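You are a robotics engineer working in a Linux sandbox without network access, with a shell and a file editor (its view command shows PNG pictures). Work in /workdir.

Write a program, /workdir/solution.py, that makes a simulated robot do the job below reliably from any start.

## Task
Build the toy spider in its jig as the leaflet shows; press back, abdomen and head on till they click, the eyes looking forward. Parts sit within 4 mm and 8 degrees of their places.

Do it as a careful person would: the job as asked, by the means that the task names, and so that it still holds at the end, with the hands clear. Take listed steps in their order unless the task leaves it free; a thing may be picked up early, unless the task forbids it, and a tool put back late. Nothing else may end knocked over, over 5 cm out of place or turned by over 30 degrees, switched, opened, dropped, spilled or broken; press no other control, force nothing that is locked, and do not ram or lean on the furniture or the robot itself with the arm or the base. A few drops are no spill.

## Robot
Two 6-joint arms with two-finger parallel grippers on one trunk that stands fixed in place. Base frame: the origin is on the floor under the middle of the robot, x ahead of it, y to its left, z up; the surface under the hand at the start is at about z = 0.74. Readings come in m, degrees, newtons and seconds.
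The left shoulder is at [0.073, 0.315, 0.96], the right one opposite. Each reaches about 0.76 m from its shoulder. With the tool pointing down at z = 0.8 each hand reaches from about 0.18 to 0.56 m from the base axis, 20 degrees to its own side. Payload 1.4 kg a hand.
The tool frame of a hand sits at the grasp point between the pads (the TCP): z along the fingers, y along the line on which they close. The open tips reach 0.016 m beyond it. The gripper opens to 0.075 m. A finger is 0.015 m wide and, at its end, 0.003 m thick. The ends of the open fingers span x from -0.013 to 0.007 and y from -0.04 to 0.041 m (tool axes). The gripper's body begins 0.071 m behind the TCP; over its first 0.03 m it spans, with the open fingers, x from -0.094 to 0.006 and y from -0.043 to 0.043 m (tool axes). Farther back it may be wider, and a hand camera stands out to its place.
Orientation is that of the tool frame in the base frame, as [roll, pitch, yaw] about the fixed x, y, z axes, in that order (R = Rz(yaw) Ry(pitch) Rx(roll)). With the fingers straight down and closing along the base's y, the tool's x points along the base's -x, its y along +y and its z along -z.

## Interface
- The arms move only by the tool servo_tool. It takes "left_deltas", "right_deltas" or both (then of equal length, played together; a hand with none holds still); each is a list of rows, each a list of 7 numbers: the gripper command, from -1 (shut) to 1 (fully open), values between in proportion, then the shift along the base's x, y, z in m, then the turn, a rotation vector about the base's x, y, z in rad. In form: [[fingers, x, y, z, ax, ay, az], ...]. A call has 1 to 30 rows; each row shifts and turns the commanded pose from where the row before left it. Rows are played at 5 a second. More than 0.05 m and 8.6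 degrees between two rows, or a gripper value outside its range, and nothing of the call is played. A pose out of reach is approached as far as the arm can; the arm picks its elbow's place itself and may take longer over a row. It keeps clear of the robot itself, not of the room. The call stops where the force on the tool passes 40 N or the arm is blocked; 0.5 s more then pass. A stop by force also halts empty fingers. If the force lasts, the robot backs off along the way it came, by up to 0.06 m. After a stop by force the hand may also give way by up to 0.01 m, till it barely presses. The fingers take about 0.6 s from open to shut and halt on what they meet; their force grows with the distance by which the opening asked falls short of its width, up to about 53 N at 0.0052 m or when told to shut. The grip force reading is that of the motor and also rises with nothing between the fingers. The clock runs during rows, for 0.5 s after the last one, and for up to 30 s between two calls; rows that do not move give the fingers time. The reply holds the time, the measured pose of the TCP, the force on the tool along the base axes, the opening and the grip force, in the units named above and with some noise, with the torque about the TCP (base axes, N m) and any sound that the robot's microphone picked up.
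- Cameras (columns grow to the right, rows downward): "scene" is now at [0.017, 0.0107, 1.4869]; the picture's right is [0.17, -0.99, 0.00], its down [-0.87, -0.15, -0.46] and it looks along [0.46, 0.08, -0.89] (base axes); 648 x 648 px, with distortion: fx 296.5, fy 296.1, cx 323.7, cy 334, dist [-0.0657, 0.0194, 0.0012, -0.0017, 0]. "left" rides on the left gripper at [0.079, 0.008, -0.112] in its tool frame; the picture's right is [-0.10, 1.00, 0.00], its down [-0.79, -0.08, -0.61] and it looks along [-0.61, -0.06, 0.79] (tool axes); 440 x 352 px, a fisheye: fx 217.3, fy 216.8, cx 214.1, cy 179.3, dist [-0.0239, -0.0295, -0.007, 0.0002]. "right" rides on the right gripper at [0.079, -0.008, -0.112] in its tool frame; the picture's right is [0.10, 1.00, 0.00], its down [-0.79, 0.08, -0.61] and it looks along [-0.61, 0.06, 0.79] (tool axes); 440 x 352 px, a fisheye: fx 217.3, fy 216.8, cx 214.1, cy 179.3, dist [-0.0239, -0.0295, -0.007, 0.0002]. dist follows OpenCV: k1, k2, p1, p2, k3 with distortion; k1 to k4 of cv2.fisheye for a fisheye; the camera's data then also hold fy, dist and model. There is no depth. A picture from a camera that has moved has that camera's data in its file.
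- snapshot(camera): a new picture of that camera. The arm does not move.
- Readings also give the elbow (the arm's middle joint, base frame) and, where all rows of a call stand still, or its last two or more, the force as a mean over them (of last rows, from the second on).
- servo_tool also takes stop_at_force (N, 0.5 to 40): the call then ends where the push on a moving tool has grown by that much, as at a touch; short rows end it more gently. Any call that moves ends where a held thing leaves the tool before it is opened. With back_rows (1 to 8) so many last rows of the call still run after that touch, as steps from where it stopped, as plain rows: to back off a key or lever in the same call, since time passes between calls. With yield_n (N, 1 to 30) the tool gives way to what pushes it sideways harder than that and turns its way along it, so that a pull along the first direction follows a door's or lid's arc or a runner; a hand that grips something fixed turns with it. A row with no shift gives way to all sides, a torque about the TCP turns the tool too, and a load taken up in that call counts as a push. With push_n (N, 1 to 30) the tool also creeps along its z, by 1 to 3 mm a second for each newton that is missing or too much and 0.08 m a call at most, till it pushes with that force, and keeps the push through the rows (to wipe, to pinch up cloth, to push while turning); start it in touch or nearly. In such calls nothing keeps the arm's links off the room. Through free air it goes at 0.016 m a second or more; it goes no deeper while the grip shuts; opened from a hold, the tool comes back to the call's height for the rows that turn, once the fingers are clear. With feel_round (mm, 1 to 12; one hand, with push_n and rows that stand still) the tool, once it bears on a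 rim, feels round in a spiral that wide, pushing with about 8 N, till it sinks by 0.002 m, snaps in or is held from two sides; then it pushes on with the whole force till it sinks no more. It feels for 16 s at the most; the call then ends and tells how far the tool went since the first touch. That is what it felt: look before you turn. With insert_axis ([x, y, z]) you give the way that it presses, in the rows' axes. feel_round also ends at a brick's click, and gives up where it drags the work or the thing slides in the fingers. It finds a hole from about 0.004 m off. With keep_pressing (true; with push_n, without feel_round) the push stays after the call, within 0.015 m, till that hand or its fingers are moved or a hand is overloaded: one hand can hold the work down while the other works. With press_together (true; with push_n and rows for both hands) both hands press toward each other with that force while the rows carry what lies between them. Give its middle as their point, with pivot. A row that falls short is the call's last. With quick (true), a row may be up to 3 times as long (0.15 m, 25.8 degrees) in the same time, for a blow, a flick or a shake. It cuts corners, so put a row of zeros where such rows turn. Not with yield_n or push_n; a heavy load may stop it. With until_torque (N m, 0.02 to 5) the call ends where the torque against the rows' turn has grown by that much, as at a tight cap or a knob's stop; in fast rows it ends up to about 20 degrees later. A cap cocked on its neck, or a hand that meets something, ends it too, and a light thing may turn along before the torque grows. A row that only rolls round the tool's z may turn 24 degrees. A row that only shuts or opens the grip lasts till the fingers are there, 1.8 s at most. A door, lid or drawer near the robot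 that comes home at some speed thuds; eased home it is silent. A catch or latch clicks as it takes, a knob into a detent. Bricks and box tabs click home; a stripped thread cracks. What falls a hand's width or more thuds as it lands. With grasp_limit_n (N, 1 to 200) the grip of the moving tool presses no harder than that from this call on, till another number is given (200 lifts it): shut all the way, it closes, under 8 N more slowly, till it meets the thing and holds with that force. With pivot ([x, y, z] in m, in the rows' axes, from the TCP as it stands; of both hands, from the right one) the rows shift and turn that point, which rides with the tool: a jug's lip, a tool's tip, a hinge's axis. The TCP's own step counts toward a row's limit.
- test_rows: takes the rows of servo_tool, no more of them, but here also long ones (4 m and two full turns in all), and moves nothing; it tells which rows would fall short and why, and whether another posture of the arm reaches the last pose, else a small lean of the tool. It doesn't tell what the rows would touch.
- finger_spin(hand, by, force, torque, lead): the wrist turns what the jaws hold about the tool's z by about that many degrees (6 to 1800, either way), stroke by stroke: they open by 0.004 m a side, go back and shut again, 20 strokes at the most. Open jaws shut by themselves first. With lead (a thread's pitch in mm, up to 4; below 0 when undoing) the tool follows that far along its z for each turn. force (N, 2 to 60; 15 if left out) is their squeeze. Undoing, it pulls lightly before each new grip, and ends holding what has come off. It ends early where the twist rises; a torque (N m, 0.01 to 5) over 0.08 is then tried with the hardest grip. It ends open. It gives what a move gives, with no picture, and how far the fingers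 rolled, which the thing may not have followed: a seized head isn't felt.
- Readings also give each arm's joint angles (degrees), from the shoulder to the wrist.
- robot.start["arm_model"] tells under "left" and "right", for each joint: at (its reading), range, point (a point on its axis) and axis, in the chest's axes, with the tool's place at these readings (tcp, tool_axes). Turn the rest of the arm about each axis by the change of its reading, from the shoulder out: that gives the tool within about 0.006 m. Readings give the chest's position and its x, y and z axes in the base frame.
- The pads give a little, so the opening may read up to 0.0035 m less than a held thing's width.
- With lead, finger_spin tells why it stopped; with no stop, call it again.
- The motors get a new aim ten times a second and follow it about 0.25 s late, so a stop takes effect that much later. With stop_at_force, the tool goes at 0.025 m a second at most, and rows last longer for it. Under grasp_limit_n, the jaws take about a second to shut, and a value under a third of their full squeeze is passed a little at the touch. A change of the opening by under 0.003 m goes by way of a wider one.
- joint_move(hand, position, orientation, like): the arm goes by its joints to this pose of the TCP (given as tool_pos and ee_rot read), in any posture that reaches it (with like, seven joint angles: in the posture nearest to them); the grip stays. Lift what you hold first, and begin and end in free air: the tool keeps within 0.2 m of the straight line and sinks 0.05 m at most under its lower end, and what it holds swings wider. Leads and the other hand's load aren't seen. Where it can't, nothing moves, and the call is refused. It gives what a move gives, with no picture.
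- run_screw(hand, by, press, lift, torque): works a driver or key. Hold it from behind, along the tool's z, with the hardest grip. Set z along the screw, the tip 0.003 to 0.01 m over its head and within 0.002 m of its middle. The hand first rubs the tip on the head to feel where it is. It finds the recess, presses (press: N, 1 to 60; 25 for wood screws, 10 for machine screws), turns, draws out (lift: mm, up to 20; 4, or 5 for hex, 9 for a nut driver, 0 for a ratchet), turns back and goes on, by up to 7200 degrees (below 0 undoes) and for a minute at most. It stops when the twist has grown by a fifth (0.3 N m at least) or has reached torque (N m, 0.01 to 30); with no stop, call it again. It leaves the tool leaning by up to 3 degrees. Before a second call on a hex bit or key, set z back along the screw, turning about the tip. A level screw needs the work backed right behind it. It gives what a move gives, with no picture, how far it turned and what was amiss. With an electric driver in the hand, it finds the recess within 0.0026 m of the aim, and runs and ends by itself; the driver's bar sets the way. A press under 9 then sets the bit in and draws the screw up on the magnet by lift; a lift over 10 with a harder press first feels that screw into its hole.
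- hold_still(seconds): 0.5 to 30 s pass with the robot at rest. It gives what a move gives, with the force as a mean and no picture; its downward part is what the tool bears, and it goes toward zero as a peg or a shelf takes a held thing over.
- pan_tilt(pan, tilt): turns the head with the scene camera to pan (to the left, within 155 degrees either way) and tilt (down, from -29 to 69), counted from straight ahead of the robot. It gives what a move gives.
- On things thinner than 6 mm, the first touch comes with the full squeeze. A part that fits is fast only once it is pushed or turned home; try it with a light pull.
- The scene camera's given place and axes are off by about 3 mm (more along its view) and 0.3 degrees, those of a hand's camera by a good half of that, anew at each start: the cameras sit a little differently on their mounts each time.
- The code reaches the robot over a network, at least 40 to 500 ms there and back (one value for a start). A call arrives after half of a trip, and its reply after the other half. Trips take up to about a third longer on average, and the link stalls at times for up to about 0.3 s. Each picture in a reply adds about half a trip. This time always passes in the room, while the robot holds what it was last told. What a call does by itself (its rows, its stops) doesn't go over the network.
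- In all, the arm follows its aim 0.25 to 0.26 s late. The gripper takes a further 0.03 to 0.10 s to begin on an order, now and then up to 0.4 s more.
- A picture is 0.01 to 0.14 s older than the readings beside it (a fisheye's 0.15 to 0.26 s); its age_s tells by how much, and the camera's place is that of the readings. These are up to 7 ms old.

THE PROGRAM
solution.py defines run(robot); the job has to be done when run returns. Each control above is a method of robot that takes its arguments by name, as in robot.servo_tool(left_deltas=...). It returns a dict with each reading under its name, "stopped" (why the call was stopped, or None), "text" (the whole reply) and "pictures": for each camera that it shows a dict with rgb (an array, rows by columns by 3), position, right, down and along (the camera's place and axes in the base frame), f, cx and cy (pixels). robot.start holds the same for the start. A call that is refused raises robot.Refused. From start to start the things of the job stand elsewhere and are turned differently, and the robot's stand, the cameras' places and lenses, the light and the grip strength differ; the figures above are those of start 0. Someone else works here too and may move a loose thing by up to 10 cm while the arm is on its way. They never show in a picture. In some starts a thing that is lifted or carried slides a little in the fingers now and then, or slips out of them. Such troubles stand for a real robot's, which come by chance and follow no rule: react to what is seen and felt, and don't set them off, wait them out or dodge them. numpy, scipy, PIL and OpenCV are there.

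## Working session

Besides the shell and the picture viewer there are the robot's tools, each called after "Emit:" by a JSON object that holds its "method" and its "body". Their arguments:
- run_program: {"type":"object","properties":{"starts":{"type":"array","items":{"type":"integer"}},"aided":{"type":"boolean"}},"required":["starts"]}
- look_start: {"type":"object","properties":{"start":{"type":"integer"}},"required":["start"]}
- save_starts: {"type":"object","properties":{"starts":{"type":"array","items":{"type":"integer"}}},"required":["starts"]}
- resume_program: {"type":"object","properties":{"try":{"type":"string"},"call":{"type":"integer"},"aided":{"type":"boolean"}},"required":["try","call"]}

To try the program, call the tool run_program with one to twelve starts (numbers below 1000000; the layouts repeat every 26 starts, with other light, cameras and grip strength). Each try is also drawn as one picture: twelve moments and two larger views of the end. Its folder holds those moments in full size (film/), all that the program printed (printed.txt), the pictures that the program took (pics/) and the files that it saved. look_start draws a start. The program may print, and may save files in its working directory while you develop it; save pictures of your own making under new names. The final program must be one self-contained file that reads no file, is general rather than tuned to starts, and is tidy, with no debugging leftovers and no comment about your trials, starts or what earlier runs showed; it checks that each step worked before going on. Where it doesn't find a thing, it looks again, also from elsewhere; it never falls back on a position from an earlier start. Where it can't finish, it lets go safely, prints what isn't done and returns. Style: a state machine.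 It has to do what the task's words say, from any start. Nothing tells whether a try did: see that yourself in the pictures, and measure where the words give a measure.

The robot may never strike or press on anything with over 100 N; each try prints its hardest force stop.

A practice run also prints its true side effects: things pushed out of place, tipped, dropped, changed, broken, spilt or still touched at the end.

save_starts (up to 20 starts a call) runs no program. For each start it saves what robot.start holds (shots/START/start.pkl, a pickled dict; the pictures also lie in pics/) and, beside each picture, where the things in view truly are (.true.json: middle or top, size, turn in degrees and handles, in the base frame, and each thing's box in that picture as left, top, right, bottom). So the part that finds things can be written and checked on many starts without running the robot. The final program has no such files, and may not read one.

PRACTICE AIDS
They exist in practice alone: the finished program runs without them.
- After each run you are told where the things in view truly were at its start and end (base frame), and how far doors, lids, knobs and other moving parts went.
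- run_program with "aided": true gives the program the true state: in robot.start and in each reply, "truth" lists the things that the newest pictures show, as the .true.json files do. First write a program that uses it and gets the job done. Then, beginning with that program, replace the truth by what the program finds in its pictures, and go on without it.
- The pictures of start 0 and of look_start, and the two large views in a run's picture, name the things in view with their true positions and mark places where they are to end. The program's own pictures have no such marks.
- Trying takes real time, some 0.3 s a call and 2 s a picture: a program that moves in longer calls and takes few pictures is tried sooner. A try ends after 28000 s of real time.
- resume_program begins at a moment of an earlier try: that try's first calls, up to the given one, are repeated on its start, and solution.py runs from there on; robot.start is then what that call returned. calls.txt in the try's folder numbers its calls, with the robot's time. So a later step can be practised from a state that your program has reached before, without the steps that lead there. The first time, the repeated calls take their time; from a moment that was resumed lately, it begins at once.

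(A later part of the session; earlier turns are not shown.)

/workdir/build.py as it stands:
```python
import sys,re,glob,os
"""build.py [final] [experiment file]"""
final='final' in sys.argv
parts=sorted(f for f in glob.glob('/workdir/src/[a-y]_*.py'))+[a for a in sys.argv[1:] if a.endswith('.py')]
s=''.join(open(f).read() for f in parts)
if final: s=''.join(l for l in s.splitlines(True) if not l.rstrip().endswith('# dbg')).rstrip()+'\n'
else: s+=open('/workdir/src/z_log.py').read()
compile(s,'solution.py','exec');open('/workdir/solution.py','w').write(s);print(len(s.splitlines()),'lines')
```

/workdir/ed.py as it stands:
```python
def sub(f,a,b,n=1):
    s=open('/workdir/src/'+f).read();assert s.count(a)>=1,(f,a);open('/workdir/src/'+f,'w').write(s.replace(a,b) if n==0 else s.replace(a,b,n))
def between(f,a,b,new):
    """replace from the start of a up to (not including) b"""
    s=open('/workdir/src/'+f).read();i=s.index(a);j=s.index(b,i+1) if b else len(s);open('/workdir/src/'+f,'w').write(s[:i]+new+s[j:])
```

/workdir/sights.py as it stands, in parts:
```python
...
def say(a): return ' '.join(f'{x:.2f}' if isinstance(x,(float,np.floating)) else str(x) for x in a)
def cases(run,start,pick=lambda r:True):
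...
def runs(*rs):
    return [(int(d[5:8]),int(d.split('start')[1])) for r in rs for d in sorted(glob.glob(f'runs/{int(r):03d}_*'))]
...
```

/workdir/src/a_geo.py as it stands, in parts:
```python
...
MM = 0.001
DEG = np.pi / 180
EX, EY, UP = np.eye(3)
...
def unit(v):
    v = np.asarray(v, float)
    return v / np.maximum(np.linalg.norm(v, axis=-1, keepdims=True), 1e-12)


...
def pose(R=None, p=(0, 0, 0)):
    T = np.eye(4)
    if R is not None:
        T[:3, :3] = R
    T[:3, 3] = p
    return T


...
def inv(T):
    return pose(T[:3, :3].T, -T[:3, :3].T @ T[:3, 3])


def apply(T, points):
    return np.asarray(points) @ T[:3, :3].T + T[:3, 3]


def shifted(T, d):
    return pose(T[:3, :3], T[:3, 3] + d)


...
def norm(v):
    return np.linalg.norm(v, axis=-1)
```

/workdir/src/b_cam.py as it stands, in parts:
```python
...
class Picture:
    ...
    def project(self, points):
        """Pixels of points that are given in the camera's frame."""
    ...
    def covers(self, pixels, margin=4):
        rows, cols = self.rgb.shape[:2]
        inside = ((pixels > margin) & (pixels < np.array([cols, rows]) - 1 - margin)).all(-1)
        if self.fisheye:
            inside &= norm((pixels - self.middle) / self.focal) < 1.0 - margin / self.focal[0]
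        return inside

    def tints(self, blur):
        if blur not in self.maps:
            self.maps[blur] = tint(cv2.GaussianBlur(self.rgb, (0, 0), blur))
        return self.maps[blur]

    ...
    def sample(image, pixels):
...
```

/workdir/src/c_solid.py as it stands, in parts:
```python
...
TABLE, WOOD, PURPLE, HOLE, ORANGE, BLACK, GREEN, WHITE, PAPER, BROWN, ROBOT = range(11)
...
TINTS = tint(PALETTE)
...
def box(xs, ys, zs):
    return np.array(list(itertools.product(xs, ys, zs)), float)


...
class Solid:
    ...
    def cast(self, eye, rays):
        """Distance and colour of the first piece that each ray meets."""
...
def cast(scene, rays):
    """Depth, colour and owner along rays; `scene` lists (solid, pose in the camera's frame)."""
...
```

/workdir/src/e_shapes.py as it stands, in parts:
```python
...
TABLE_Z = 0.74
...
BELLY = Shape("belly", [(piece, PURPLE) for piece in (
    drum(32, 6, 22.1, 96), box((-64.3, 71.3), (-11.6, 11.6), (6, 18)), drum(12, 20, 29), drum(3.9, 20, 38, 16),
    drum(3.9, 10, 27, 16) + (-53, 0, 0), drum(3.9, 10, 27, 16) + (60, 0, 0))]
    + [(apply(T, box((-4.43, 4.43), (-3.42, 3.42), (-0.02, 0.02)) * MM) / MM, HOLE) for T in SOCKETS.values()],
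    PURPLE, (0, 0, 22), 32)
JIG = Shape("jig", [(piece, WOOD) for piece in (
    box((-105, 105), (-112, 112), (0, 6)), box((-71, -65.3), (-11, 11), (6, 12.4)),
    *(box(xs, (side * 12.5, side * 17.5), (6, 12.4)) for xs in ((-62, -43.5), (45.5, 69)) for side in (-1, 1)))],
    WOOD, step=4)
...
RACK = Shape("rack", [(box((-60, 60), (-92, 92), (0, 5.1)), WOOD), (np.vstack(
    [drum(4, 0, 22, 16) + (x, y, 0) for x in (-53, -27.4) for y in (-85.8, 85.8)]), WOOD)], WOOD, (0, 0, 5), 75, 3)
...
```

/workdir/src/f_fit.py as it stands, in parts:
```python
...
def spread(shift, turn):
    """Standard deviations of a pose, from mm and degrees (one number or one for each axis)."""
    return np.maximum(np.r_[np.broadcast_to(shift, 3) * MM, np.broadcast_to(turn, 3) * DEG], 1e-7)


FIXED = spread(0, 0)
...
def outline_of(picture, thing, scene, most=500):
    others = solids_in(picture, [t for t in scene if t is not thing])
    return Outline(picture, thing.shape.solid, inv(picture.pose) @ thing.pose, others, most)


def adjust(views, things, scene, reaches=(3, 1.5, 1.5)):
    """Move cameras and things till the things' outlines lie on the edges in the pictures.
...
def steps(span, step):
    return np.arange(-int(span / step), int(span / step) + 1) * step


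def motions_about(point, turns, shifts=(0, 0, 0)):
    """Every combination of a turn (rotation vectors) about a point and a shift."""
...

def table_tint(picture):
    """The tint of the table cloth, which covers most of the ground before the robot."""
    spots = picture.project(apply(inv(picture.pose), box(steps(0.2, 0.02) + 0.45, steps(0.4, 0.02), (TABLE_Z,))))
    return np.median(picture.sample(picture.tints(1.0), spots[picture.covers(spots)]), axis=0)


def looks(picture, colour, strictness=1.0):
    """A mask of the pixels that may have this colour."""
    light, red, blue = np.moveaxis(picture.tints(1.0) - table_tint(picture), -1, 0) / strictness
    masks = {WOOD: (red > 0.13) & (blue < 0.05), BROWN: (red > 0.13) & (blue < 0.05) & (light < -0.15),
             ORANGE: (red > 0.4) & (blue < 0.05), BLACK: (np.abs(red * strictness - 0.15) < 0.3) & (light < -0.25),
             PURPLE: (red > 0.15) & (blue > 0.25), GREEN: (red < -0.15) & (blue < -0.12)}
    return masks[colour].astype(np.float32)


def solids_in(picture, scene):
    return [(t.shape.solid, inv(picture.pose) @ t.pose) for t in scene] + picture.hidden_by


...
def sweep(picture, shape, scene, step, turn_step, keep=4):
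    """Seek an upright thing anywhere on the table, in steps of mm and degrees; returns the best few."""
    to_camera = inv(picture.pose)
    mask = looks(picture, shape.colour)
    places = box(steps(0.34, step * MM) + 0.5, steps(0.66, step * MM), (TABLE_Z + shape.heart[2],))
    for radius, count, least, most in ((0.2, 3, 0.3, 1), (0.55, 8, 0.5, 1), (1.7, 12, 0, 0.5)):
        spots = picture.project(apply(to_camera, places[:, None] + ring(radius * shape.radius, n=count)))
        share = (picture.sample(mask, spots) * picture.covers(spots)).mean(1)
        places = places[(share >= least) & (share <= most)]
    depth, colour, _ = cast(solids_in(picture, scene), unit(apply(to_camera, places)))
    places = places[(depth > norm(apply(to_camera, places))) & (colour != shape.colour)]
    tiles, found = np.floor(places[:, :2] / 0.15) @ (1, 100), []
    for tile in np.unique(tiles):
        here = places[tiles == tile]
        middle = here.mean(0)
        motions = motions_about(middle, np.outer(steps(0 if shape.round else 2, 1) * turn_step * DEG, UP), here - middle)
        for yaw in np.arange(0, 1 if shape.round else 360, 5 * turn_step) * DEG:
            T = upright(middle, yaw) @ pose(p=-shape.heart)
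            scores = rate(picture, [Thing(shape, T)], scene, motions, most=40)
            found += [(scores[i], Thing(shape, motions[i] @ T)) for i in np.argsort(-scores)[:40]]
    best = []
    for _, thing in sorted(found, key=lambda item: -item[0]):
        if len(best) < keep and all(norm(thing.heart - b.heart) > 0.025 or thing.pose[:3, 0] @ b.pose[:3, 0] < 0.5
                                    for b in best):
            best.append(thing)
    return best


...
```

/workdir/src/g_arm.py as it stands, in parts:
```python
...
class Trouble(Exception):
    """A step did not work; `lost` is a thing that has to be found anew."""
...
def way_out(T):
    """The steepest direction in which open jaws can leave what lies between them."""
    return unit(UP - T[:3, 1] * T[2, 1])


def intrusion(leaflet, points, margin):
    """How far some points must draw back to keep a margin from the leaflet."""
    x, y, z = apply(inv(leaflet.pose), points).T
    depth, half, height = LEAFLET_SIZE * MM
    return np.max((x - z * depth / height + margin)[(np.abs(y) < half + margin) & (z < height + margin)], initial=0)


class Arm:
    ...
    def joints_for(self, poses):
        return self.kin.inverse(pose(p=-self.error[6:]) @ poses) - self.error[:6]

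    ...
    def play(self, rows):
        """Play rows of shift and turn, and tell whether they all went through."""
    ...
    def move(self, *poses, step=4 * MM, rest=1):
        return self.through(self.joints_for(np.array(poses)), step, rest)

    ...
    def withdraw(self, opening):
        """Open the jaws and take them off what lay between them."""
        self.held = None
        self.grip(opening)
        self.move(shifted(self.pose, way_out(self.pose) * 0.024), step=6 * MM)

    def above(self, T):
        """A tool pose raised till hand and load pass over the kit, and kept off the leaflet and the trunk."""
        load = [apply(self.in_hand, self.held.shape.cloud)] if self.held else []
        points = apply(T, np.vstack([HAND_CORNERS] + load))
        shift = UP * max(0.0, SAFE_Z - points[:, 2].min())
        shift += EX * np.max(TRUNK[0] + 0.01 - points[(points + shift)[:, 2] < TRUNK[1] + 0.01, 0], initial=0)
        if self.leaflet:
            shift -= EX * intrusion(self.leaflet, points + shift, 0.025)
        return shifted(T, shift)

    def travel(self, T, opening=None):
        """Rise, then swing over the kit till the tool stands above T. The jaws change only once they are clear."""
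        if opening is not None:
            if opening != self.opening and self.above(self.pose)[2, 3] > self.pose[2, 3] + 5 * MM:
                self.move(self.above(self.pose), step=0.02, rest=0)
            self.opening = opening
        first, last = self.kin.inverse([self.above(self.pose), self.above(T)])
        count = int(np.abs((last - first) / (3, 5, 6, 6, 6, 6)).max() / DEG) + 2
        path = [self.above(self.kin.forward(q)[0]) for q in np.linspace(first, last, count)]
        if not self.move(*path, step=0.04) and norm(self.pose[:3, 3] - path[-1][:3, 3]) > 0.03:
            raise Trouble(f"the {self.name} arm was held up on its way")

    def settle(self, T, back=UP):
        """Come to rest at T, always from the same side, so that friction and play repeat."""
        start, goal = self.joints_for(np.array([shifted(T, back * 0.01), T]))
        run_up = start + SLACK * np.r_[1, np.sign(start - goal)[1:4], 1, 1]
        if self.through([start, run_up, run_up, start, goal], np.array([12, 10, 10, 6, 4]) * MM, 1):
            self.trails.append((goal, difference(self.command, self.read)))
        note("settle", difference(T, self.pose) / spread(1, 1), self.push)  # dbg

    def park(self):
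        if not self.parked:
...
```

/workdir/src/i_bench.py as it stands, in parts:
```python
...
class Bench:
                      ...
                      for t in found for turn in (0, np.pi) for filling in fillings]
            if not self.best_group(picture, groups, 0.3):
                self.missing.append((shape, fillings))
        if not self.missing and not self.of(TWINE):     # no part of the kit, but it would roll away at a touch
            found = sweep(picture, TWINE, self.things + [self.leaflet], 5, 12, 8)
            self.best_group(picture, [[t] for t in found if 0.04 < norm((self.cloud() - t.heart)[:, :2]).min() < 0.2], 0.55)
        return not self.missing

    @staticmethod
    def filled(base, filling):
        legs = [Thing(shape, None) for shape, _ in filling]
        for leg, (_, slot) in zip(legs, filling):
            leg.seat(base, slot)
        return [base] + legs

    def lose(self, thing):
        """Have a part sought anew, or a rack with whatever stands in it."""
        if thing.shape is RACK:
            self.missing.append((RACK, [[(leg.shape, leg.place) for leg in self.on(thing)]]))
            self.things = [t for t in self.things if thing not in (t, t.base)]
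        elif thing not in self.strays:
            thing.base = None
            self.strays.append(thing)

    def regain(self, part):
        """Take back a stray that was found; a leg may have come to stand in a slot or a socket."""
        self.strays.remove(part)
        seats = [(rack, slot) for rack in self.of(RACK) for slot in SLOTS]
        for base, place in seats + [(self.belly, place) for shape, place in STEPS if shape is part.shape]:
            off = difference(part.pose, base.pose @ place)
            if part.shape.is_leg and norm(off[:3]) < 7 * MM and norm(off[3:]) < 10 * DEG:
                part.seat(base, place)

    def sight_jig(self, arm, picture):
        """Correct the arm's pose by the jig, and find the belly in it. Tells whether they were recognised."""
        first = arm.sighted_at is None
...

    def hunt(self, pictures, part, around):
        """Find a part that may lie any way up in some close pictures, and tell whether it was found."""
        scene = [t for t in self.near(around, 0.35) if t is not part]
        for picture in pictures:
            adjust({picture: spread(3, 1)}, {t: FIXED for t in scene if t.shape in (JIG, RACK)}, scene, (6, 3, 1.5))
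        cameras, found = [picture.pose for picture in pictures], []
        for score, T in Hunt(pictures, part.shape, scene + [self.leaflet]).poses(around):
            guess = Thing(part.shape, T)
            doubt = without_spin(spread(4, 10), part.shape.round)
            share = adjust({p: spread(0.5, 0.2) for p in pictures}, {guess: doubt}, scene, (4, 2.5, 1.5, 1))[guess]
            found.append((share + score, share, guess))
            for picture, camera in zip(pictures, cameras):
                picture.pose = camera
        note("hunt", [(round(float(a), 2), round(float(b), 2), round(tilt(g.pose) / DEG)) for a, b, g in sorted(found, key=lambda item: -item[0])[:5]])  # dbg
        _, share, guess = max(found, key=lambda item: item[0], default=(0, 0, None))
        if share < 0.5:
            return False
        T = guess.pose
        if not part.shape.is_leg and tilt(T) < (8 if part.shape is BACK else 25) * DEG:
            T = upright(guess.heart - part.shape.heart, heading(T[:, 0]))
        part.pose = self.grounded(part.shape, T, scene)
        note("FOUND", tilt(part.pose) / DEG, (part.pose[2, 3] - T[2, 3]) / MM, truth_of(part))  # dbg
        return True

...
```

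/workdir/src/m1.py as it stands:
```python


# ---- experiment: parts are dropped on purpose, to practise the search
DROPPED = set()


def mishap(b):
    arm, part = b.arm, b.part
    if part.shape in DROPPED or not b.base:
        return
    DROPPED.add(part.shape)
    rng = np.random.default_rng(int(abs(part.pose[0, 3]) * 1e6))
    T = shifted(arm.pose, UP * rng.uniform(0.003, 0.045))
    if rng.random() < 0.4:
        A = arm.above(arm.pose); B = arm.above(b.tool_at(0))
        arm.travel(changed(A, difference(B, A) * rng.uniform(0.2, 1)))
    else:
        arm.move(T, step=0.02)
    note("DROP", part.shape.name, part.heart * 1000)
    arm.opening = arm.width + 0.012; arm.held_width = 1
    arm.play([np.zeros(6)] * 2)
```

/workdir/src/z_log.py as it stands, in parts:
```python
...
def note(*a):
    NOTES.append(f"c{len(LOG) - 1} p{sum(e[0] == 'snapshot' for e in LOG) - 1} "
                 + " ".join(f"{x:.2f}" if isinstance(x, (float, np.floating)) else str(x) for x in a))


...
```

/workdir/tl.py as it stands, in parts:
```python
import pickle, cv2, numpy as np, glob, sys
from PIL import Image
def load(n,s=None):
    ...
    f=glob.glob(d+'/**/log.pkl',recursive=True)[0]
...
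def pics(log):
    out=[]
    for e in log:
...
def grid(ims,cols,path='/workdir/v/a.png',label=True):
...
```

View /workdir/v/a.png

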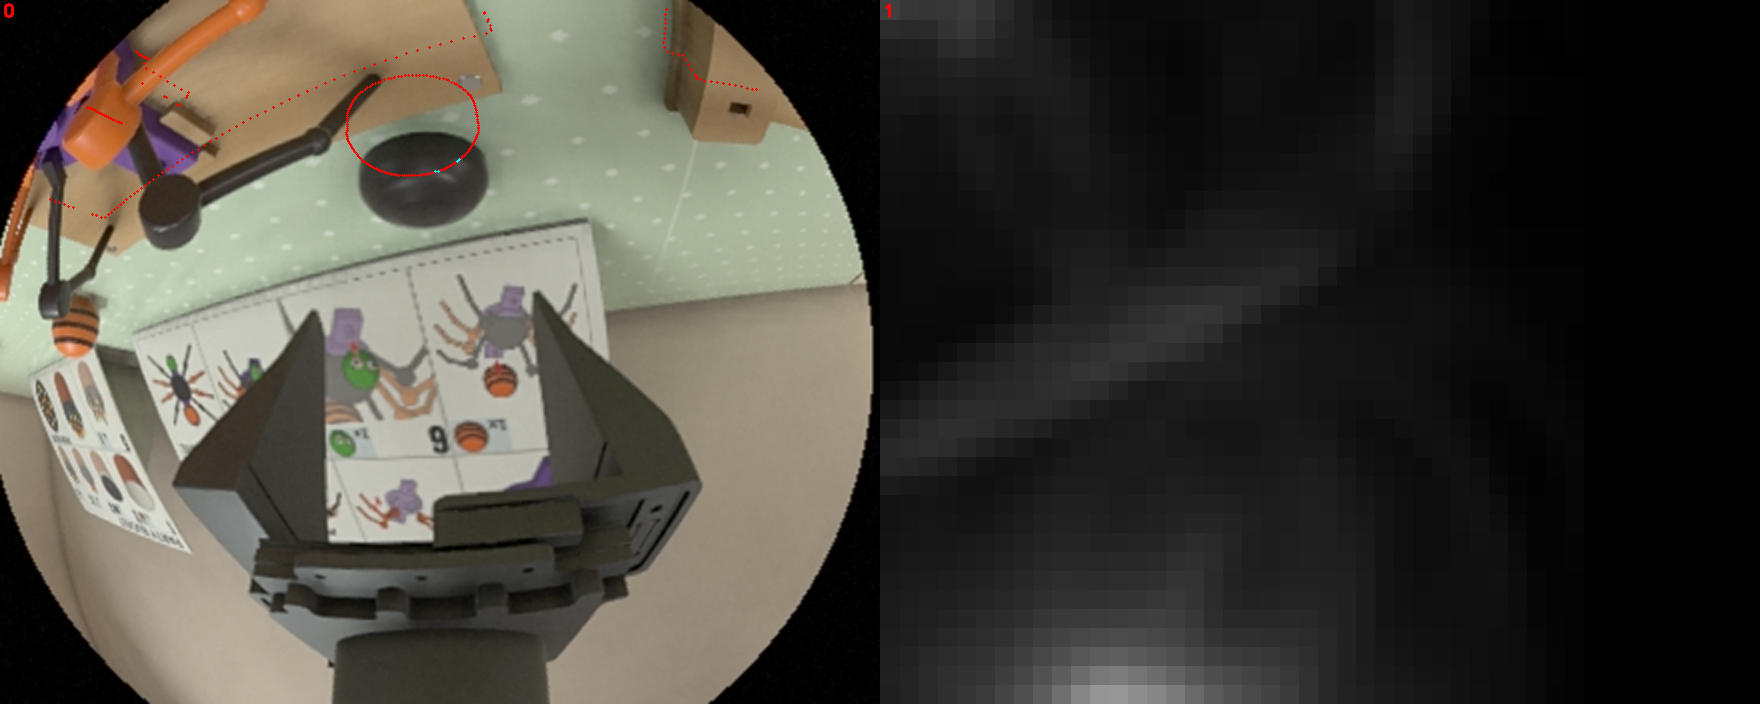

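```bash
cd /workdir && cat > solution.py <<'E'
def run(robot):
    print(robot.snapshot(camera="left")["pictures"]["left"]["age_s"])
E
```

```text
(no output)
```

Emit:
{"method": "resume_program", "body": {"try": "016_start1", "call": 197}}

```text
start 1: the program ran to its end; ended at 351 s after 1 calls; force stops 0; side effects: none; picture: runs/019_start1/film.png
truly, at the start (base frame, m): short leg middle [0.522, 0.242, 0.775], turned 86.0 degrees; short leg middle [0.568, 0.239, 0.775], turned 86.0 degrees; long leg middle [0.615, 0.244, 0.777], turned 86.0 degrees; long leg middle [0.661, 0.242, 0.777], turned 86.0 degrees; short leg middle [0.381, -0.242, 0.775], turned -84.0 degrees; short leg middle [0.427, -0.237, 0.775], turned -84.0 degrees; long leg middle [0.473, -0.24, 0.777], turned -84.0 degrees; long leg middle [0.519, -0.235, 0.777], turned -84.0 degrees; spider back middle [0.702, 0.072, 0.752], turned 125.0 degrees; spider abdomen middle [0.68, -0.224, 0.764], turned -76.0 degrees; spider head middle [0.359, -0.061, 0.756], turned 128.0 degrees; house side middle [0.31, 0.62, 0.779], turned -90.0 degrees; bare tree middle [0.385, 0.62, 0.796], turned -90.0 degrees; slotted block middle [0.385, 0.62, 0.748], turned -90.0 degrees; window gable middle [0.46, 0.62, 0.811], turned -90.0 degrees; ball of twine middle [0.542, 0.381, 0.776], turned -94.0 degrees
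truly, at the end (base frame, m): short leg middle [0.571, 0.062, 0.775], turned 75.0 degrees; short leg middle [0.54, 0.062, 0.775], turned 105.0 degrees; long leg middle [0.508, 0.052, 0.777], turned 134.0 degrees; long leg middle [0.604, 0.051, 0.777], turned 44.0 degrees; short leg middle [0.571, -0.053, 0.775], turned -75.0 degrees; short leg middle [0.54, -0.053, 0.775], turned -105.0 degrees; long leg middle [0.509, -0.044, 0.777], turned -134.0 degrees; long leg middle [0.604, -0.042, 0.777], turned -44.0 degrees; spider back middle [0.702, 0.072, 0.752], turned 125.0 degrees; spider abdomen middle [0.68, -0.224, 0.764], turned -76.0 degrees; spider head middle [0.359, -0.061, 0.756], turned 128.0 degrees; spider belly middle [0.559, 0.004, 0.762], turned -90.0 degrees; leg block middle [0.593, 0.243, 0.751], turned -94.0 degrees; leaflet middle [0.869, -0.068, 0.873], turned -90.0 degrees; ball of twine middle [0.542, 0.381, 0.776], turned -94.0 degrees; treat insert middle [0.545, -0.54, 0.764], turned -80.0 degrees
0.219
```

```bash
cd /workdir && python3 build.py; python3 - <<'E'
from tl import *
L=load(16,1);P=pics(L);print(P[64][1]['age_s'])
b=cv2.imread(glob.glob('runs/019_start1/pics/*left.png')[0])[...,::-1]
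grid([P[64][1]['rgb'],b.copy()],2)
E
grep -h -A1 "STATE APPROACH" runs/016_*/notes.txt | grep loose | sed 's/.*part//' | cut -c1-30 | tr -d '[]' | awk '{printf "%.0f ", sqrt($1*$1+$2*$2)}'
```

```text
1864 lines
0.23
2 1 2 3 1 4 5 5 38 1 5 1 2 2 2 4 2 2 5 8 4 2 2 3 3 4 1 0 3 3 2 3 1 3 5 2 4 2 2 2 1 1 2 6 3 4 4 3 4 5 5 7 3 6 7 4 1 4 1 3 4 4 3 4 6 2 1 4 11 9 11 1 1 4 1 1 1 6 2 8 3 2 1 1 3 2 4 2 1 2 3 7 4 2 3 3 1 2 4 10 2 5 5 1 5 6 4 4 11 3 4 3 1 1 3 2 3 3 2 5 5 5 
```

View /workdir/v/a.png

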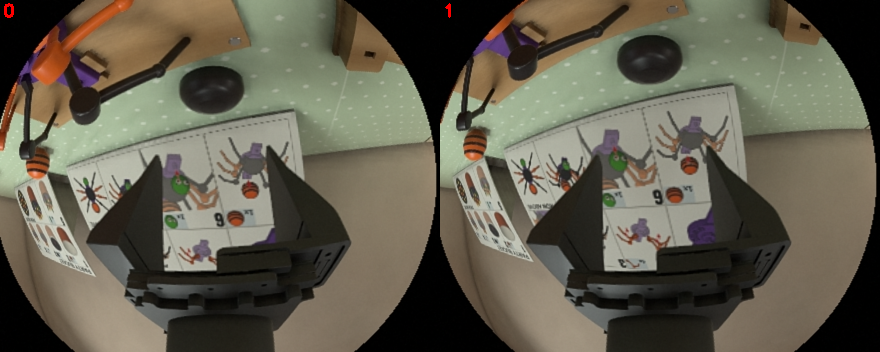

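```bash
cd /workdir && python3 - <<'E'
from ed import *
sub('g_arm.py','''            raise Trouble(f"the {self.name} arm was held up on its way")
''','''            raise Trouble(f"the {self.name} arm was held up on its way")
        self.catch_up()

    def catch_up(self):
        """Wait till the joints stand still, since a picture is older than the readings."""
        for _ in range(4):
            before = self.joints
            self.play([np.zeros(6)])
            if np.abs(self.joints - before).max() < 0.7 * DEG:
                break
''')
sub('g_arm.py','''        self.move(shifted(self.pose, way_out(self.pose) * 0.024), step=6 * MM)
''','''        if self.is_low():
            self.move(shifted(self.pose, way_out(self.pose) * 0.024), step=6 * MM)

    def is_low(self):
        return self.above(self.pose)[2, 3] > self.pose[2, 3] + 5 * MM
''')
sub('g_arm.py','''opening != self.opening and self.above(self.pose)[2, 3] > self.pose[2, 3] + 5 * MM:''','''opening != self.opening and self.is_low():''')
sub('g_arm.py','''        """A tool pose raised till hand and load pass over the kit, and kept off the leaflet and the trunk."""''','''        """A tool pose raised till hand and load pass over the kit, short of leaflet, trunk and full stretch."""''')
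sub('g_arm.py','''            shift -= EX * intrusion(self.leaflet, points + shift, 0.025)
        return shifted(T, shift)
''','''            shift -= EX * intrusion(self.leaflet, points + shift, 0.025)
        for _ in range(12):
            if self.joints_for(shifted(T, shift))[2] < LEAST_BEND:
                shift -= unit((T[:3, 3] - self.kin.base) * (1, 1, 0)) * 3 * MM
        return shifted(T, shift)
''')
sub('g_arm.py','''SLACK = ''','''LEAST_BEND = 38 * DEG               # with the elbow much straighter, the force reading can't be trusted
SLACK = ''')
between('f_fit.py','def table_tint','    masks = {','''def table_tint(picture, scene):
    """The tint of the table cloth, where the things of a scene leave it bare."""
    spots = apply(inv(picture.pose), box(steps(0.26, 0.02) + 0.48, steps(0.4, 0.02), (TABLE_Z,)))
    pixels = picture.project(spots)
    bare = picture.covers(pixels) & (cast(solids_in(picture, scene), unit(spots))[2] < 0)
    return np.median(picture.sample(picture.tints(1.0), pixels[bare]), axis=0) if bare.any() else TINTS[TABLE]


def looks(picture, scene, colour, strictness=1.0):
    """A mask of the pixels that may have this colour."""
    light, red, blue = np.moveaxis(picture.tints(1.0) - table_tint(picture, scene), -1, 0) / strictness
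''')
sub('f_fit.py','looks(picture, shape.colour','looks(picture, scene, shape.colour',0)
between('i_bench.py','''        for picture in pictures:
            adjust({picture: spread(3, 1)}''','''        cameras, found''','''        self.align(pictures, scene)
''')
sub('i_bench.py','''    def hunt(self, pictures''','''    @staticmethod
    def align(pictures, scene):
        """Correct some neighbouring cameras, which err alike, by whatever shows of the jig and the racks."""
        marks = [t for t in scene if t.shape in (JIG, BELLY, RACK)]
        turns = box(*[steps(4, 0.8) * DEG] * 3)
        motions = motions_about(np.mean([picture.pose[:3, 3] for picture in pictures], 0), turns)
        scores = -norm(turns) / DEG
        for picture, mark in itertools.product(pictures, marks):
            outline = outline_of(picture, mark, scene, 80)
            scores += len(outline) * outline.scores(inv(picture.pose) @ motions @ mark.pose, 2.5)
        note("align", turns[scores.argmax()] / DEG, scores.max())  # dbg
        for picture in pictures:
            picture.pose = inv(motions[scores.argmax()]) @ picture.pose
        doubts = {t: spread((3, 3, 0.1), (0.1, 0.1, 1.5)) if t.shape is RACK else FIXED for t in marks}
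        before = [t.pose for t in marks]
        adjust({picture: spread(2, 0.7) for picture in pictures}, doubts, scene, (5, 3, 1.5))
        for mark, T in zip(marks, before):
            mark.pose = T

    def hunt(self, pictures''')
E
python3 build.py && cat > t12.py <<'E'
"""t12.py RUNS: re-run all hunts offline"""
from sights import *
import multiprocessing as mp
def one(a):
    out=[]
    for r,b,arm,ps,t in cases(*a,lambda r:r['k']=='hunt'):
        ok=b.hunt(ps,t,r['rest'][0]);l=[x for x in r['truth'] or [] if x['name'].endswith(t.shape.name)]
        d=min([norm((x['centre']-r['rest'][0])[:2]) for x in l if t.shape.is_leg<=(x['tilt']>5)],default=9)
        out.append(f"{a} p{r['p']} {t.shape.name} dist {d:.2f} was {r['result']} | "+' | '.join(say(x)[:70] for x in N))
    return out
for o in mp.Pool(2).imap(one,runs(*sys.argv[1:])):
    for l in o: print(l)
E
time python3 t12.py 15 16
```

```text
1901 lines
(15, 19) p73 abdomen dist 0.00 was False | align [ 3.2 -1.6  0.8] 45.13 | hunt [(1.26, 0.82, 1), (1.26, 0.74, 169), (1.24, 0.72, 168), (1.22, 0. | FOUND 0.00 5.00 TRUE d[-5.  -6.5 -0.3] z0.764 dyaw 118 tilt 0
(15, 19) p75 abdomen dist 0.45 was False | align [-4.   0.  -1.6] 82.51 | hunt [(0.98, 0.57, 73), (0.91, 0.45, 125), (0.89, 0.42, 104), (0.88, 0 | FOUND 73.08 0.00 TRUE d[-415.8  554.5    5.6] z0.764 dyaw 177 tilt 0
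(15, 19) p77 abdomen dist 0.45 was False | align [0.  0.8 0. ] 79.93 | hunt []
(15, 19) p79 abdomen dist 0.19 was False | align [-0.8 -2.4 -1.6] 100.00 | hunt []
(15, 19) p81 abdomen dist 0.15 was False | align [ 0.8 -2.4  2.4] 59.40 | hunt []
(15, 19) p83 abdomen dist 0.23 was False | align [0.8 0.  0. ] 192.70 | hunt []
(15, 19) p85 abdomen dist 0.24 was False | align [-0.8  0.  -0.8] 65.02 | hunt []
(15, 19) p87 abdomen dist 0.26 was False | align [-2.4 -2.4  0.8] 144.45 | hunt []
(15, 19) p89 abdomen dist 0.33 was False | align [ 0.8  0.8 -0.8] 235.67 | hunt []
(15, 19) p91 abdomen dist 0.33 was False | align [ 0.  -1.6  0.8] 12.26 | hunt []
(15, 19) p93 abdomen dist 0.40 was False | align [-3.2 -0.8 -0.8] 75.47 | hunt []
(15, 19) p95 abdomen dist 0.43 was False | align [-0.8  0.8  0. ] 21.02 | hunt []
(15, 19) p97 abdomen dist 0.48 was False | align [ 0.8  0.8 -0.8] 117.83 | hunt []
(15, 24) p91 long leg dist 0.03 was True | align [0.8 0.8 0. ] 41.88 | hunt [(1.02, 0.63, 48), (1.02, 0.63, 47), (0.92, 0.55, 50), (0.86, 0.5 | FOUND 47.74 0.00 TRUE d[11.5 -0.9 10.1] z0.745 dyaw -15 tilt 86
(16, 1) p67 back dist 0.05 was False | align [0.8 0.  0. ] 244.48 | hunt [(1.9, 0.98, 2), (1.89, 0.98, 2), (1.72, 0.78, 72), (1.67, 0.77,  | FOUND 0.00 0.50 TRUE d[2.  1.7 0.2] z0.752 dyaw 35 tilt 0
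(16, 1) p69 back dist 0.57 was False | align [-0.8  0.   0. ] 122.32 | hunt [(1.26, 0.4, 71), (1.23, 0.39, 160), (1.22, 0.38, 159), (1.22, 0.
(16, 1) p71 back dist 0.36 was False | align [ 2.4  0.  -0.8] 106.01 | hunt []
(16, 1) p73 back dist 0.48 was False | align [0. 0. 0.] 7.39 | hunt [(1.38, 0.38, 158), (1.34, 0.34, 159), (1.3, 0.3, 15), (1.27, 0.2
(16, 1) p75 back dist 0.12 was True | align [0.  0.  0.8] 273.58 | hunt [(1.69, 0.85, 173), (1.68, 0.84, 173), (1.68, 0.84, 173), (1.68,  | FOUND 173.17 0.00 TRUE d[-5.6  1.9 15.4] z0.752 dyaw -104 tilt 0
(16, 1) p77 back dist 0.05 was False | align [0.8 0.  0. ] 244.13 | hunt [(1.75, 0.81, 71), (1.75, 0.81, 71), (1.74, 0.81, 71), (1.73, 0.8 | FOUND 71.47 0.00 TRUE d[-2.5  4.2  7.3] z0.752 dyaw 16 tilt 0
(16, 1) p79 back dist 0.16 was False | align [0.8 0.8 0. ] 244.19 | hunt [(1.81, 0.99, 2), (1.75, 0.89, 65), (1.74, 0.88, 65), (1.69, 0.89 | FOUND 0.00 1.50 TRUE d[0.7 2.  0.1] z0.752 dyaw 28 tilt 0
(16, 1) p81 back dist 0.28 was False | align [-0.8  0.   0. ] 200.56 | hunt [(0.93, 0.35, 103), (0.89, 0.34, 103), (0.88, 0.35, 102), (0.88, 
(16, 1) p83 back dist 0.33 was False | align [2.4 0.  0. ] 115.91 | hunt [(0.95, 0.33, 61), (0.94, 0.4, 25), (0.86, 0.27, 37), (0.78, 0.2,
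(16, 1) p85 back dist 0.36 was False | align [-0.8  0.  -0.8] 198.51 | hunt [(1.28, 0.45, 64), (1.26, 0.47, 64), (1.26, 0.46, 64), (1.24, 0.4
(16, 1) p87 back dist 0.37 was True | align [ 0.  -0.8 -1.6] 77.55 | hunt [(1.34, 0.34, 135), (1.28, 0.28, 117), (1.0, 0.0, 156), (1.0, 0.0
(16, 1) p89 back dist 0.36 was False | align [0.8 0.8 0.8] 112.10 | hunt [(0.77, 0.0, 117), (0.77, 0.0, 131), (0.76, 0.0, 134), (0.76, 0.0
(16, 1) p91 back dist 0.43 was False | align [0. 0. 0.] 123.19 | hunt []
(16, 1) p93 back dist 0.46 was False | align [-0.8  0.  -0.8] 83.74 | hunt [(1.25, 0.25, 163), (1.24, 0.24, 4), (1.23, 0.23, 156), (1.22, 0.
(16, 1) p95 back dist 0.47 was False | align [0.8 0.  0. ] 51.44 | hunt [(0.8, 0.2, 105), (0.79, 0.22, 75), (0.79, 0.22, 114), (0.78, 0.1
(16, 1) p97 back dist 0.57 was False | align [-0.8  0.   0. ] 100.57 | hunt [(0.99, 0.37, 92), (0.98, 0.43, 75), (0.97, 0.39, 87), (0.95, 0.3
real	0m54.371s
user	1m32.175s
sys	0m3.904s
```

```bash
cd /workdir && python3 build.py src/m1.py
```

```text
1922 lines
```

Emit:
{"method": "run_program", "body": {"starts": [0,2,5,9,11,13], "aided": true}}

```text
start 0: the program ran to its end; ended at 920 s after 450 calls; force stops 0; side effects: none; picture: runs/020_start0/film.png
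truly, at the start (base frame, m): short leg middle [0.471, 0.444, 0.775], turned 93.0 degrees; short leg middle [0.517, 0.447, 0.775], turned 93.0 degrees; long leg middle [0.562, 0.458, 0.777], turned 93.0 degrees; long leg middle [0.608, 0.461, 0.777], turned 93.0 degrees; short leg middle [0.485, -0.176, 0.775], turned -91.0 degrees; short leg middle [0.531, -0.177, 0.775], turned -91.0 degrees; long leg middle [0.577, -0.186, 0.777], turned -91.0 degrees; long leg middle [0.623, -0.187, 0.777], turned -91.0 degrees; spider back middle [0.467, 0.33, 0.752], turned 90.0 degrees; spider abdomen middle [0.434, -0.066, 0.764], turned 64.0 degrees; spider head middle [0.416, 0.107, 0.756], turned -125.0 degrees; treat insert middle [0.545, -0.39, 0.764], turned -80.0 degrees; house side middle [0.31, 0.77, 0.779], turned -90.0 degrees; bare tree middle [0.385, 0.77, 0.796], turned -90.0 degrees; party bucket middle [0.545, -0.625, 0.812], turned -180.0 degrees; slotted block middle [0.385, 0.77, 0.748], turned -90.0 degrees
truly, at the end (base frame, m): short leg middle [0.539, 0.212, 0.775], turned 106.0 degrees; short leg middle [0.57, 0.212, 0.775], turned 75.0 degrees; long leg middle [0.562, 0.458, 0.777], turned 93.0 degrees; long leg middle [0.608, 0.461, 0.777], turned 93.0 degrees; short leg middle [0.54, 0.098, 0.775], turned -103.0 degrees; short leg middle [0.571, 0.099, 0.775], turned -74.0 degrees; long leg middle [0.603, 0.109, 0.777], turned -44.0 degrees; long leg middle [0.319, -0.054, 0.745], turned 52.0 degrees; spider back middle [0.467, 0.33, 0.752], turned 90.0 degrees; spider abdomen middle [0.434, -0.066, 0.764], turned 64.0 degrees; spider head middle [0.416, 0.107, 0.756], turned -125.0 degrees; ball of twine middle [0.527, 0.59, 0.776],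 turned -115.0 degrees; leg block middle [0.539, 0.453, 0.751], turned -87.0 degrees; treat insert middle [0.545, -0.39, 0.764], turned -80.0 degrees; party bucket middle [0.545, -0.625, 0.812], turned -180.0 degrees; bare tree middle [0.385, 0.77, 0.796], turned -90.0 degrees
In state LIFT: the short leg slipped out of the fingers.
In state LIFT: the long leg slipped out of the fingers.
In state AIM: the jig was not recognised.
In state AIM: the jig was not recognised.
In state SET_DOWN: the long leg did not come down on the table.
In state SET_DOWN: the long leg did not come down on the table.
The long leg is not to be found.
Not seen in place: the spider's front left long leg, the spider's rear right long leg, the spider's front right long leg, the spider's back, the spider's abdomen, the spider's head.

start 2: the program ran to its end; ended at 455 s after 212 calls; force stops 0; side effects: none; picture: runs/020_start2/film.png
truly, at the start (base frame, m): short leg middle [0.335, 0.186, 0.775], turned 91.0 degrees; short leg middle [0.381, 0.187, 0.775], turned 91.0 degrees; long leg middle [0.427, 0.196, 0.777], turned 91.0 degrees; long leg middle [0.473, 0.197, 0.777], turned 91.0 degrees; short leg middle [0.415, -0.35, 0.775], turned -52.0 degrees; short leg middle [0.451, -0.322, 0.775], turned -52.0 degrees; long leg middle [0.492, -0.3, 0.777], turned -52.0 degrees; long leg middle [0.529, -0.272, 0.777], turned -52.0 degrees; spider back middle [0.301, 0.026, 0.752], turned -113.0 degrees; spider abdomen middle [0.321, -0.122, 0.764], turned -2.0 degrees; spider head middle [0.482, -0.172, 0.756], turned 2.0 degrees; leg block middle [0.404, 0.191, 0.751], turned -89.0 degrees; spider belly middle [0.509, -0.045, 0.762], turned -90.0 degrees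; ball of twine middle [0.465, 0.334, 0.776], turned -60.0 degrees; treat insert middle [0.495, -0.59, 0.764], turned -80.0 degrees; leg block middle [0.472, -0.311, 0.751], turned -52.0 degrees
truly, at the end (base frame, m): short leg middle [0.521, 0.012, 0.775], turned 75.0 degrees; short leg middle [0.332, -0.218, 0.745], turned -27.0 degrees; long leg middle [0.428, 0.198, 0.777], turned 91.0 degrees; long leg middle [0.474, 0.198, 0.777], turned 90.0 degrees; short leg middle [0.415, -0.35, 0.775], turned -52.0 degrees; short leg middle [0.451, -0.322, 0.775], turned -52.0 degrees; long leg middle [0.492, -0.3, 0.777], turned -52.0 degrees; long leg middle [0.529, -0.272, 0.777], turned -52.0 degrees; spider back middle [0.301, 0.026, 0.752], turned -113.0 degrees; spider abdomen middle [0.321, -0.122, 0.764], turned -2.0 degrees; spider head middle [0.482, -0.172, 0.756], turned 2.0 degrees; bare tree middle [0.335, 0.57, 0.796], turned -90.0 degrees; house side middle [0.26, 0.57, 0.779], turned -90.0 degrees; window gable middle [0.41, 0.57, 0.811], turned -90.0 degrees; slotted block middle [0.335, 0.57, 0.748], turned -90.0 degrees; ball of twine middle [0.465, 0.334, 0.776], turned -60.0 degrees
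In state LIFT: the short leg slipped out of the fingers.
In state LIFT: the short leg is not seen in the fingers.
In state AIM: the short leg does not lie as was thought.
The short leg is not to be found.
Not seen in place: the spider's front right short leg, the spider's rear left short leg, the spider's front left short leg, the spider's rear left long leg, the spider's front left long leg, the spider's rear right long leg, the spider's front right long leg, the spider's back, the spider's abdomen, the spider's head.

start 5: the program ran to its end; ended at 470 s after 250 calls; force stops 0; side effects: none; picture: runs/020_start5/film.png
truly, at the start (base frame, m): short leg middle [0.487, 0.413, 0.775], turned 70.0 degrees; short leg middle [0.53, 0.397, 0.775], turned 70.0 degrees; long leg middle [0.576, 0.389, 0.777], turned 70.0 degrees; long leg middle [0.619, 0.373, 0.777], turned 70.0 degrees; short leg middle [0.466, -0.229, 0.775], turned -94.0 degrees; short leg middle [0.512, -0.233, 0.775], turned -94.0 degrees; long leg middle [0.557, -0.244, 0.777], turned -94.0 degrees; long leg middle [0.603, -0.248, 0.777], turned -94.0 degrees; spider back middle [0.619, -0.051, 0.752], turned 139.0 degrees; spider abdomen middle [0.522, -0.084, 0.764], turned -40.0 degrees; spider head middle [0.318, -0.018, 0.756], turned 144.0 degrees; treat insert middle [0.495, -0.44, 0.764], turned -80.0 degrees; spider belly middle [0.509, 0.105, 0.762], turned -90.0 degrees; party bucket middle [0.495, -0.675, 0.812], turned 180.0 degrees; leg block middle [0.535, -0.239, 0.751], turned -94.0 degrees; leg block middle [0.553, 0.393, 0.751], turned -110.0 degrees
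truly, at the end (base frame, m): short leg middle [0.324, 0.137, 0.745], turned -16.0 degrees; short leg middle [0.52, 0.163, 0.775], turned 75.0 degrees; long leg middle [0.576, 0.389, 0.777], turned 70.0 degrees; long leg middle [0.619, 0.373, 0.777], turned 70.0 degrees; short leg middle [0.466, -0.229, 0.775], turned -94.0 degrees; short leg middle [0.512, -0.233, 0.775], turned -94.0 degrees; long leg middle [0.557, -0.244, 0.777], turned -94.0 degrees; long leg middle [0.603, -0.248, 0.777], turned -94.0 degrees; spider back middle [0.619, -0.051, 0.752], turned 139.0 degrees; spider abdomen middle [0.522, -0.084, 0.764], turned -40.0 degrees; spider head middle [0.318, -0.018, 0.756], turned 144.0 degrees; ball of twine middle [0.428, 0.552, 0.776], turned -84.0 degrees; treat insert middle [0.495, -0.44, 0.764], turned -80.0 degrees; house side middle [0.26, 0.72, 0.779], turned -90.0 degrees; bare tree middle [0.335, 0.72, 0.796], turned -90.0 degrees; window gable middle [0.41, 0.72, 0.811], turned -90.0 degrees
In state LIFT: the short leg slipped out of the fingers.
In state LIFT: the short leg is not seen in the fingers.
In state CARRY: the short leg is not seen in the fingers.
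In state CARRY: the short leg is not seen in the fingers.
In state CARRY: the short leg is not seen in the fingers.
The short leg is not to be found.
Not seen in place: the spider's front right short leg, the spider's rear left short leg, the spider's front left short leg, the spider's rear left long leg, the spider's front left long leg, the spider's rear right long leg, the spider's front right long leg, the spider's back, the spider's abdomen, the spider's head.

start 9: the program ran to its end; ended at 429 s after 218 calls; force stops 0; side effects: none; picture: runs/020_start9/film.png
truly, at the start (base frame, m): short leg middle [0.464, 0.296, 0.775], turned 87.0 degrees; short leg middle [0.51, 0.294, 0.775], turned 87.0 degrees; long leg middle [0.556, 0.299, 0.777], turned 87.0 degrees; long leg middle [0.602, 0.297, 0.777], turned 87.0 degrees; short leg middle [0.454, -0.304, 0.775], turned -86.0 degrees; short leg middle [0.5, -0.3, 0.775], turned -86.0 degrees; long leg middle [0.547, -0.305, 0.777], turned -86.0 degrees; long leg middle [0.593, -0.301, 0.777], turned -86.0 degrees; spider back middle [0.541, 0.166, 0.752], turned 172.0 degrees; spider abdomen middle [0.357, -0.144, 0.764], turned 3.0 degrees; spider head middle [0.511, -0.197, 0.756], turned 91.0 degrees; house side middle [0.26, 0.62, 0.779], turned -90.0 degrees; bare tree middle [0.335, 0.62, 0.796], turned -90.0 degrees; window gable middle [0.41, 0.62, 0.811], turned -90.0 degrees; slotted block middle [0.335, 0.62, 0.748], turned -90.0 degrees; ball of twine middle [0.507, 0.431, 0.776], turned -64.0 degrees
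truly, at the end (base frame, m): short leg middle [0.52, 0.062, 0.775], turned 75.0 degrees; short leg middle [0.305, 0.013, 0.745], turned 1.0 degrees; long leg middle [0.556, 0.3, 0.777], turned 87.0 degrees; long leg middle [0.602, 0.297, 0.777], turned 87.0 degrees; short leg middle [0.49, 0.062, 0.775], turned 104.0 degrees; short leg middle [0.52, -0.052, 0.775], turned -75.0 degrees; long leg middle [0.547, -0.304, 0.777], turned -86.0 degrees; long leg middle [0.593, -0.301, 0.777], turned -86.0 degrees; spider back middle [0.541, 0.166, 0.752], turned 172.0 degrees; spider abdomen middle [0.357, -0.144, 0.764], turned 3.0 degrees; spider head middle [0.511, -0.197, 0.756], turned 91.0 degrees; house side middle [0.26, 0.62, 0.779], turned -90.0 degrees; bare tree middle [0.335, 0.62, 0.796], turned -90.0 degrees; window gable middle [0.41, 0.62, 0.811], turned -90.0 degrees; slotted block middle [0.335, 0.62, 0.748], turned -90.0 degrees; ball of twine middle [0.507, 0.431, 0.776], turned -64.0 degrees
In state LIFT: the short leg slipped out of the fingers.
In state PICK: the fingers missed the short leg.
In state APPROACH: the short leg is not seen where it was.
In state APPROACH: the short leg is not seen where it was.
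In state APPROACH: the short leg is not seen where it was.
The short leg can't be grasped.
Not seen in place: the spider's front left short leg, the spider's rear left long leg, the spider's front left long leg, the spider's rear right long leg, the spider's front right long leg, the spider's back, the spider's abdomen, the spider's head.

start 11: the program ran to its end; ended at 1026 s after 536 calls; force stops 0; side effects: none; picture: runs/020_start11/film.png
truly, at the start (base frame, m): short leg middle [0.421, 0.246, 0.775], turned 100.0 degrees; short leg middle [0.466, 0.254, 0.775], turned 100.0 degrees; long leg middle [0.51, 0.27, 0.777], turned 100.0 degrees; long leg middle [0.555, 0.278, 0.777], turned 100.0 degrees; short leg middle [0.462, -0.269, 0.775], turned -105.0 degrees; short leg middle [0.507, -0.281, 0.775], turned -105.0 degrees; long leg middle [0.549, -0.301, 0.777], turned -105.0 degrees; long leg middle [0.593, -0.313, 0.777], turned -105.0 degrees; spider back middle [0.343, -0.021, 0.752], turned 77.0 degrees; spider abdomen middle [0.501, -0.148, 0.764], turned 39.0 degrees; spider head middle [0.413, 0.051, 0.756], turned -92.0 degrees; house side middle [0.31, 0.62, 0.779], turned -90.0 degrees; bare tree middle [0.385, 0.62, 0.796], turned -90.0 degrees; slotted block middle [0.385, 0.62, 0.748], turned -90.0 degrees; window gable middle [0.46, 0.62, 0.811], turned -90.0 degrees; ball of twine middle [0.581, 0.408, 0.776], turned -100.0 degrees
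truly, at the end (base frame, m): short leg middle [0.54, 0.062, 0.775], turned 105.0 degrees; short leg middle [0.571, 0.062, 0.775], turned 75.0 degrees; long leg middle [0.508, 0.053, 0.777], turned 135.0 degrees; long leg middle [0.603, 0.052, 0.777], turned 44.0 degrees; short leg middle [0.571, -0.052, 0.775], turned -75.0 degrees; short leg middle [0.54, -0.052, 0.775], turned -105.0 degrees; long leg middle [0.508, -0.043, 0.777], turned -134.0 degrees; long leg middle [0.603, -0.042, 0.777], turned -45.0 degrees; spider back middle [0.41, -0.008, 0.752], turned 71.0 degrees; spider abdomen middle [0.501, -0.148, 0.764], turned 39.0 degrees; spider head middle [0.413, 0.051, 0.756], turned -92.0 degrees; house side middle [0.31, 0.62, 0.779], turned -90.0 degrees; bare tree middle [0.385, 0.62, 0.796], turned -90.0 degrees; slotted block middle [0.385, 0.62, 0.748], turned -90.0 degrees; window gable middle [0.46, 0.62, 0.811], turned -90.0 degrees; treat insert middle [0.545, -0.54, 0.764], turned -80.0 degrees
In state LIFT: the short leg slipped out of the fingers.
In state PICK: the short leg is not seen where it was.
In state PICK: the short leg is not seen where it was.
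In state APPROACH: the short leg is not seen where it was.
In state APPROACH: the short leg is not seen where it was.
In state PICK: the short leg does not lie as was thought.
In state APPROACH: the short leg is not seen where it was.
In state LIFT: the short leg is not seen in the fingers.
In state CARRY: the short leg is not seen in the fingers.
In state CARRY: the short leg is not seen in the fingers.
In state CARRY: the short leg is not seen in the fingers.
In state LIFT: the long leg slipped out of the fingers.
In state LIFT: the back slipped out of the fingers.
The back can't be grasped.
Not seen in place: the spider's back, the spider's abdomen, the spider's head.

start 13: the program ran to its end; ended at 202 s after 113 calls; force stops 0; side effects: none; picture: runs/020_start13/film.png
truly, at the start (base frame, m): short leg middle [0.511, 0.381, 0.775], turned 97.0 degrees; short leg middle [0.556, 0.387, 0.775], turned 97.0 degrees; long leg middle [0.601, 0.401, 0.777], turned 97.0 degrees; long leg middle [0.646, 0.407, 0.777], turned 97.0 degrees; short leg middle [0.321, -0.129, 0.775], turned -119.0 degrees; short leg middle [0.361, -0.151, 0.775], turned -119.0 degrees; long leg middle [0.398, -0.18, 0.777], turned -119.0 degrees; long leg middle [0.438, -0.202, 0.777], turned -119.0 degrees; spider back middle [0.348, 0.258, 0.752], turned 148.0 degrees; spider abdomen middle [0.374, 0.001, 0.764], turned 39.0 degrees; spider head middle [0.296, 0.087, 0.756], turned 144.0 degrees; leg block middle [0.379, -0.166, 0.751], turned -119.0 degrees; spider belly middle [0.509, 0.155, 0.762], turned -90.0 degrees; leg block middle [0.578, 0.394, 0.751], turned -83.0 degrees; ball of twine middle [0.504, 0.581, 0.776], turned -76.0 degrees
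truly, at the end (base frame, m): short leg middle [0.512, 0.236, 0.751], turned -11.0 degrees; short leg middle [0.571, 0.171, 0.757], turned 20.0 degrees; long leg middle [0.601, 0.401, 0.777], turned 97.0 degrees; long leg middle [0.647, 0.407, 0.777], turned 97.0 degrees; short leg middle [0.321, -0.129, 0.775], turned -119.0 degrees; short leg middle [0.361, -0.151, 0.775], turned -119.0 degrees; long leg middle [0.398, -0.18, 0.777], turned -119.0 degrees; long leg middle [0.438, -0.202, 0.777], turned -119.0 degrees; spider back middle [0.348, 0.258, 0.752], turned 148.0 degrees; spider abdomen middle [0.374, 0.001, 0.764], turned 39.0 degrees; spider head middle [0.296, 0.087, 0.756], turned 144.0 degrees; treat insert middle [0.495, -0.39, 0.764], turned -80.0 degrees; ball of twine middle [0.504, 0.581, 0.776], turned -76.0 degrees; party bucket middle [0.495, -0.625, 0.812], turned 180.0 degrees; window gable middle [0.41, 0.77, 0.811], turned -90.0 degrees; slotted block middle [0.335, 0.77, 0.748], turned -90.0 degrees
In state LIFT: the short leg slipped out of the fingers.
In state RELEASE: the short leg is not seen in its place.
The short leg can't be grasped.
Not seen in place: the spider's front right short leg, the spider's rear left short leg, the spider's front left short leg, the spider's rear left long leg, the spider's front left long leg, the spider's rear right long leg, the spider's front right long leg, the spider's back, the spider's abdomen, the spider's head.
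```

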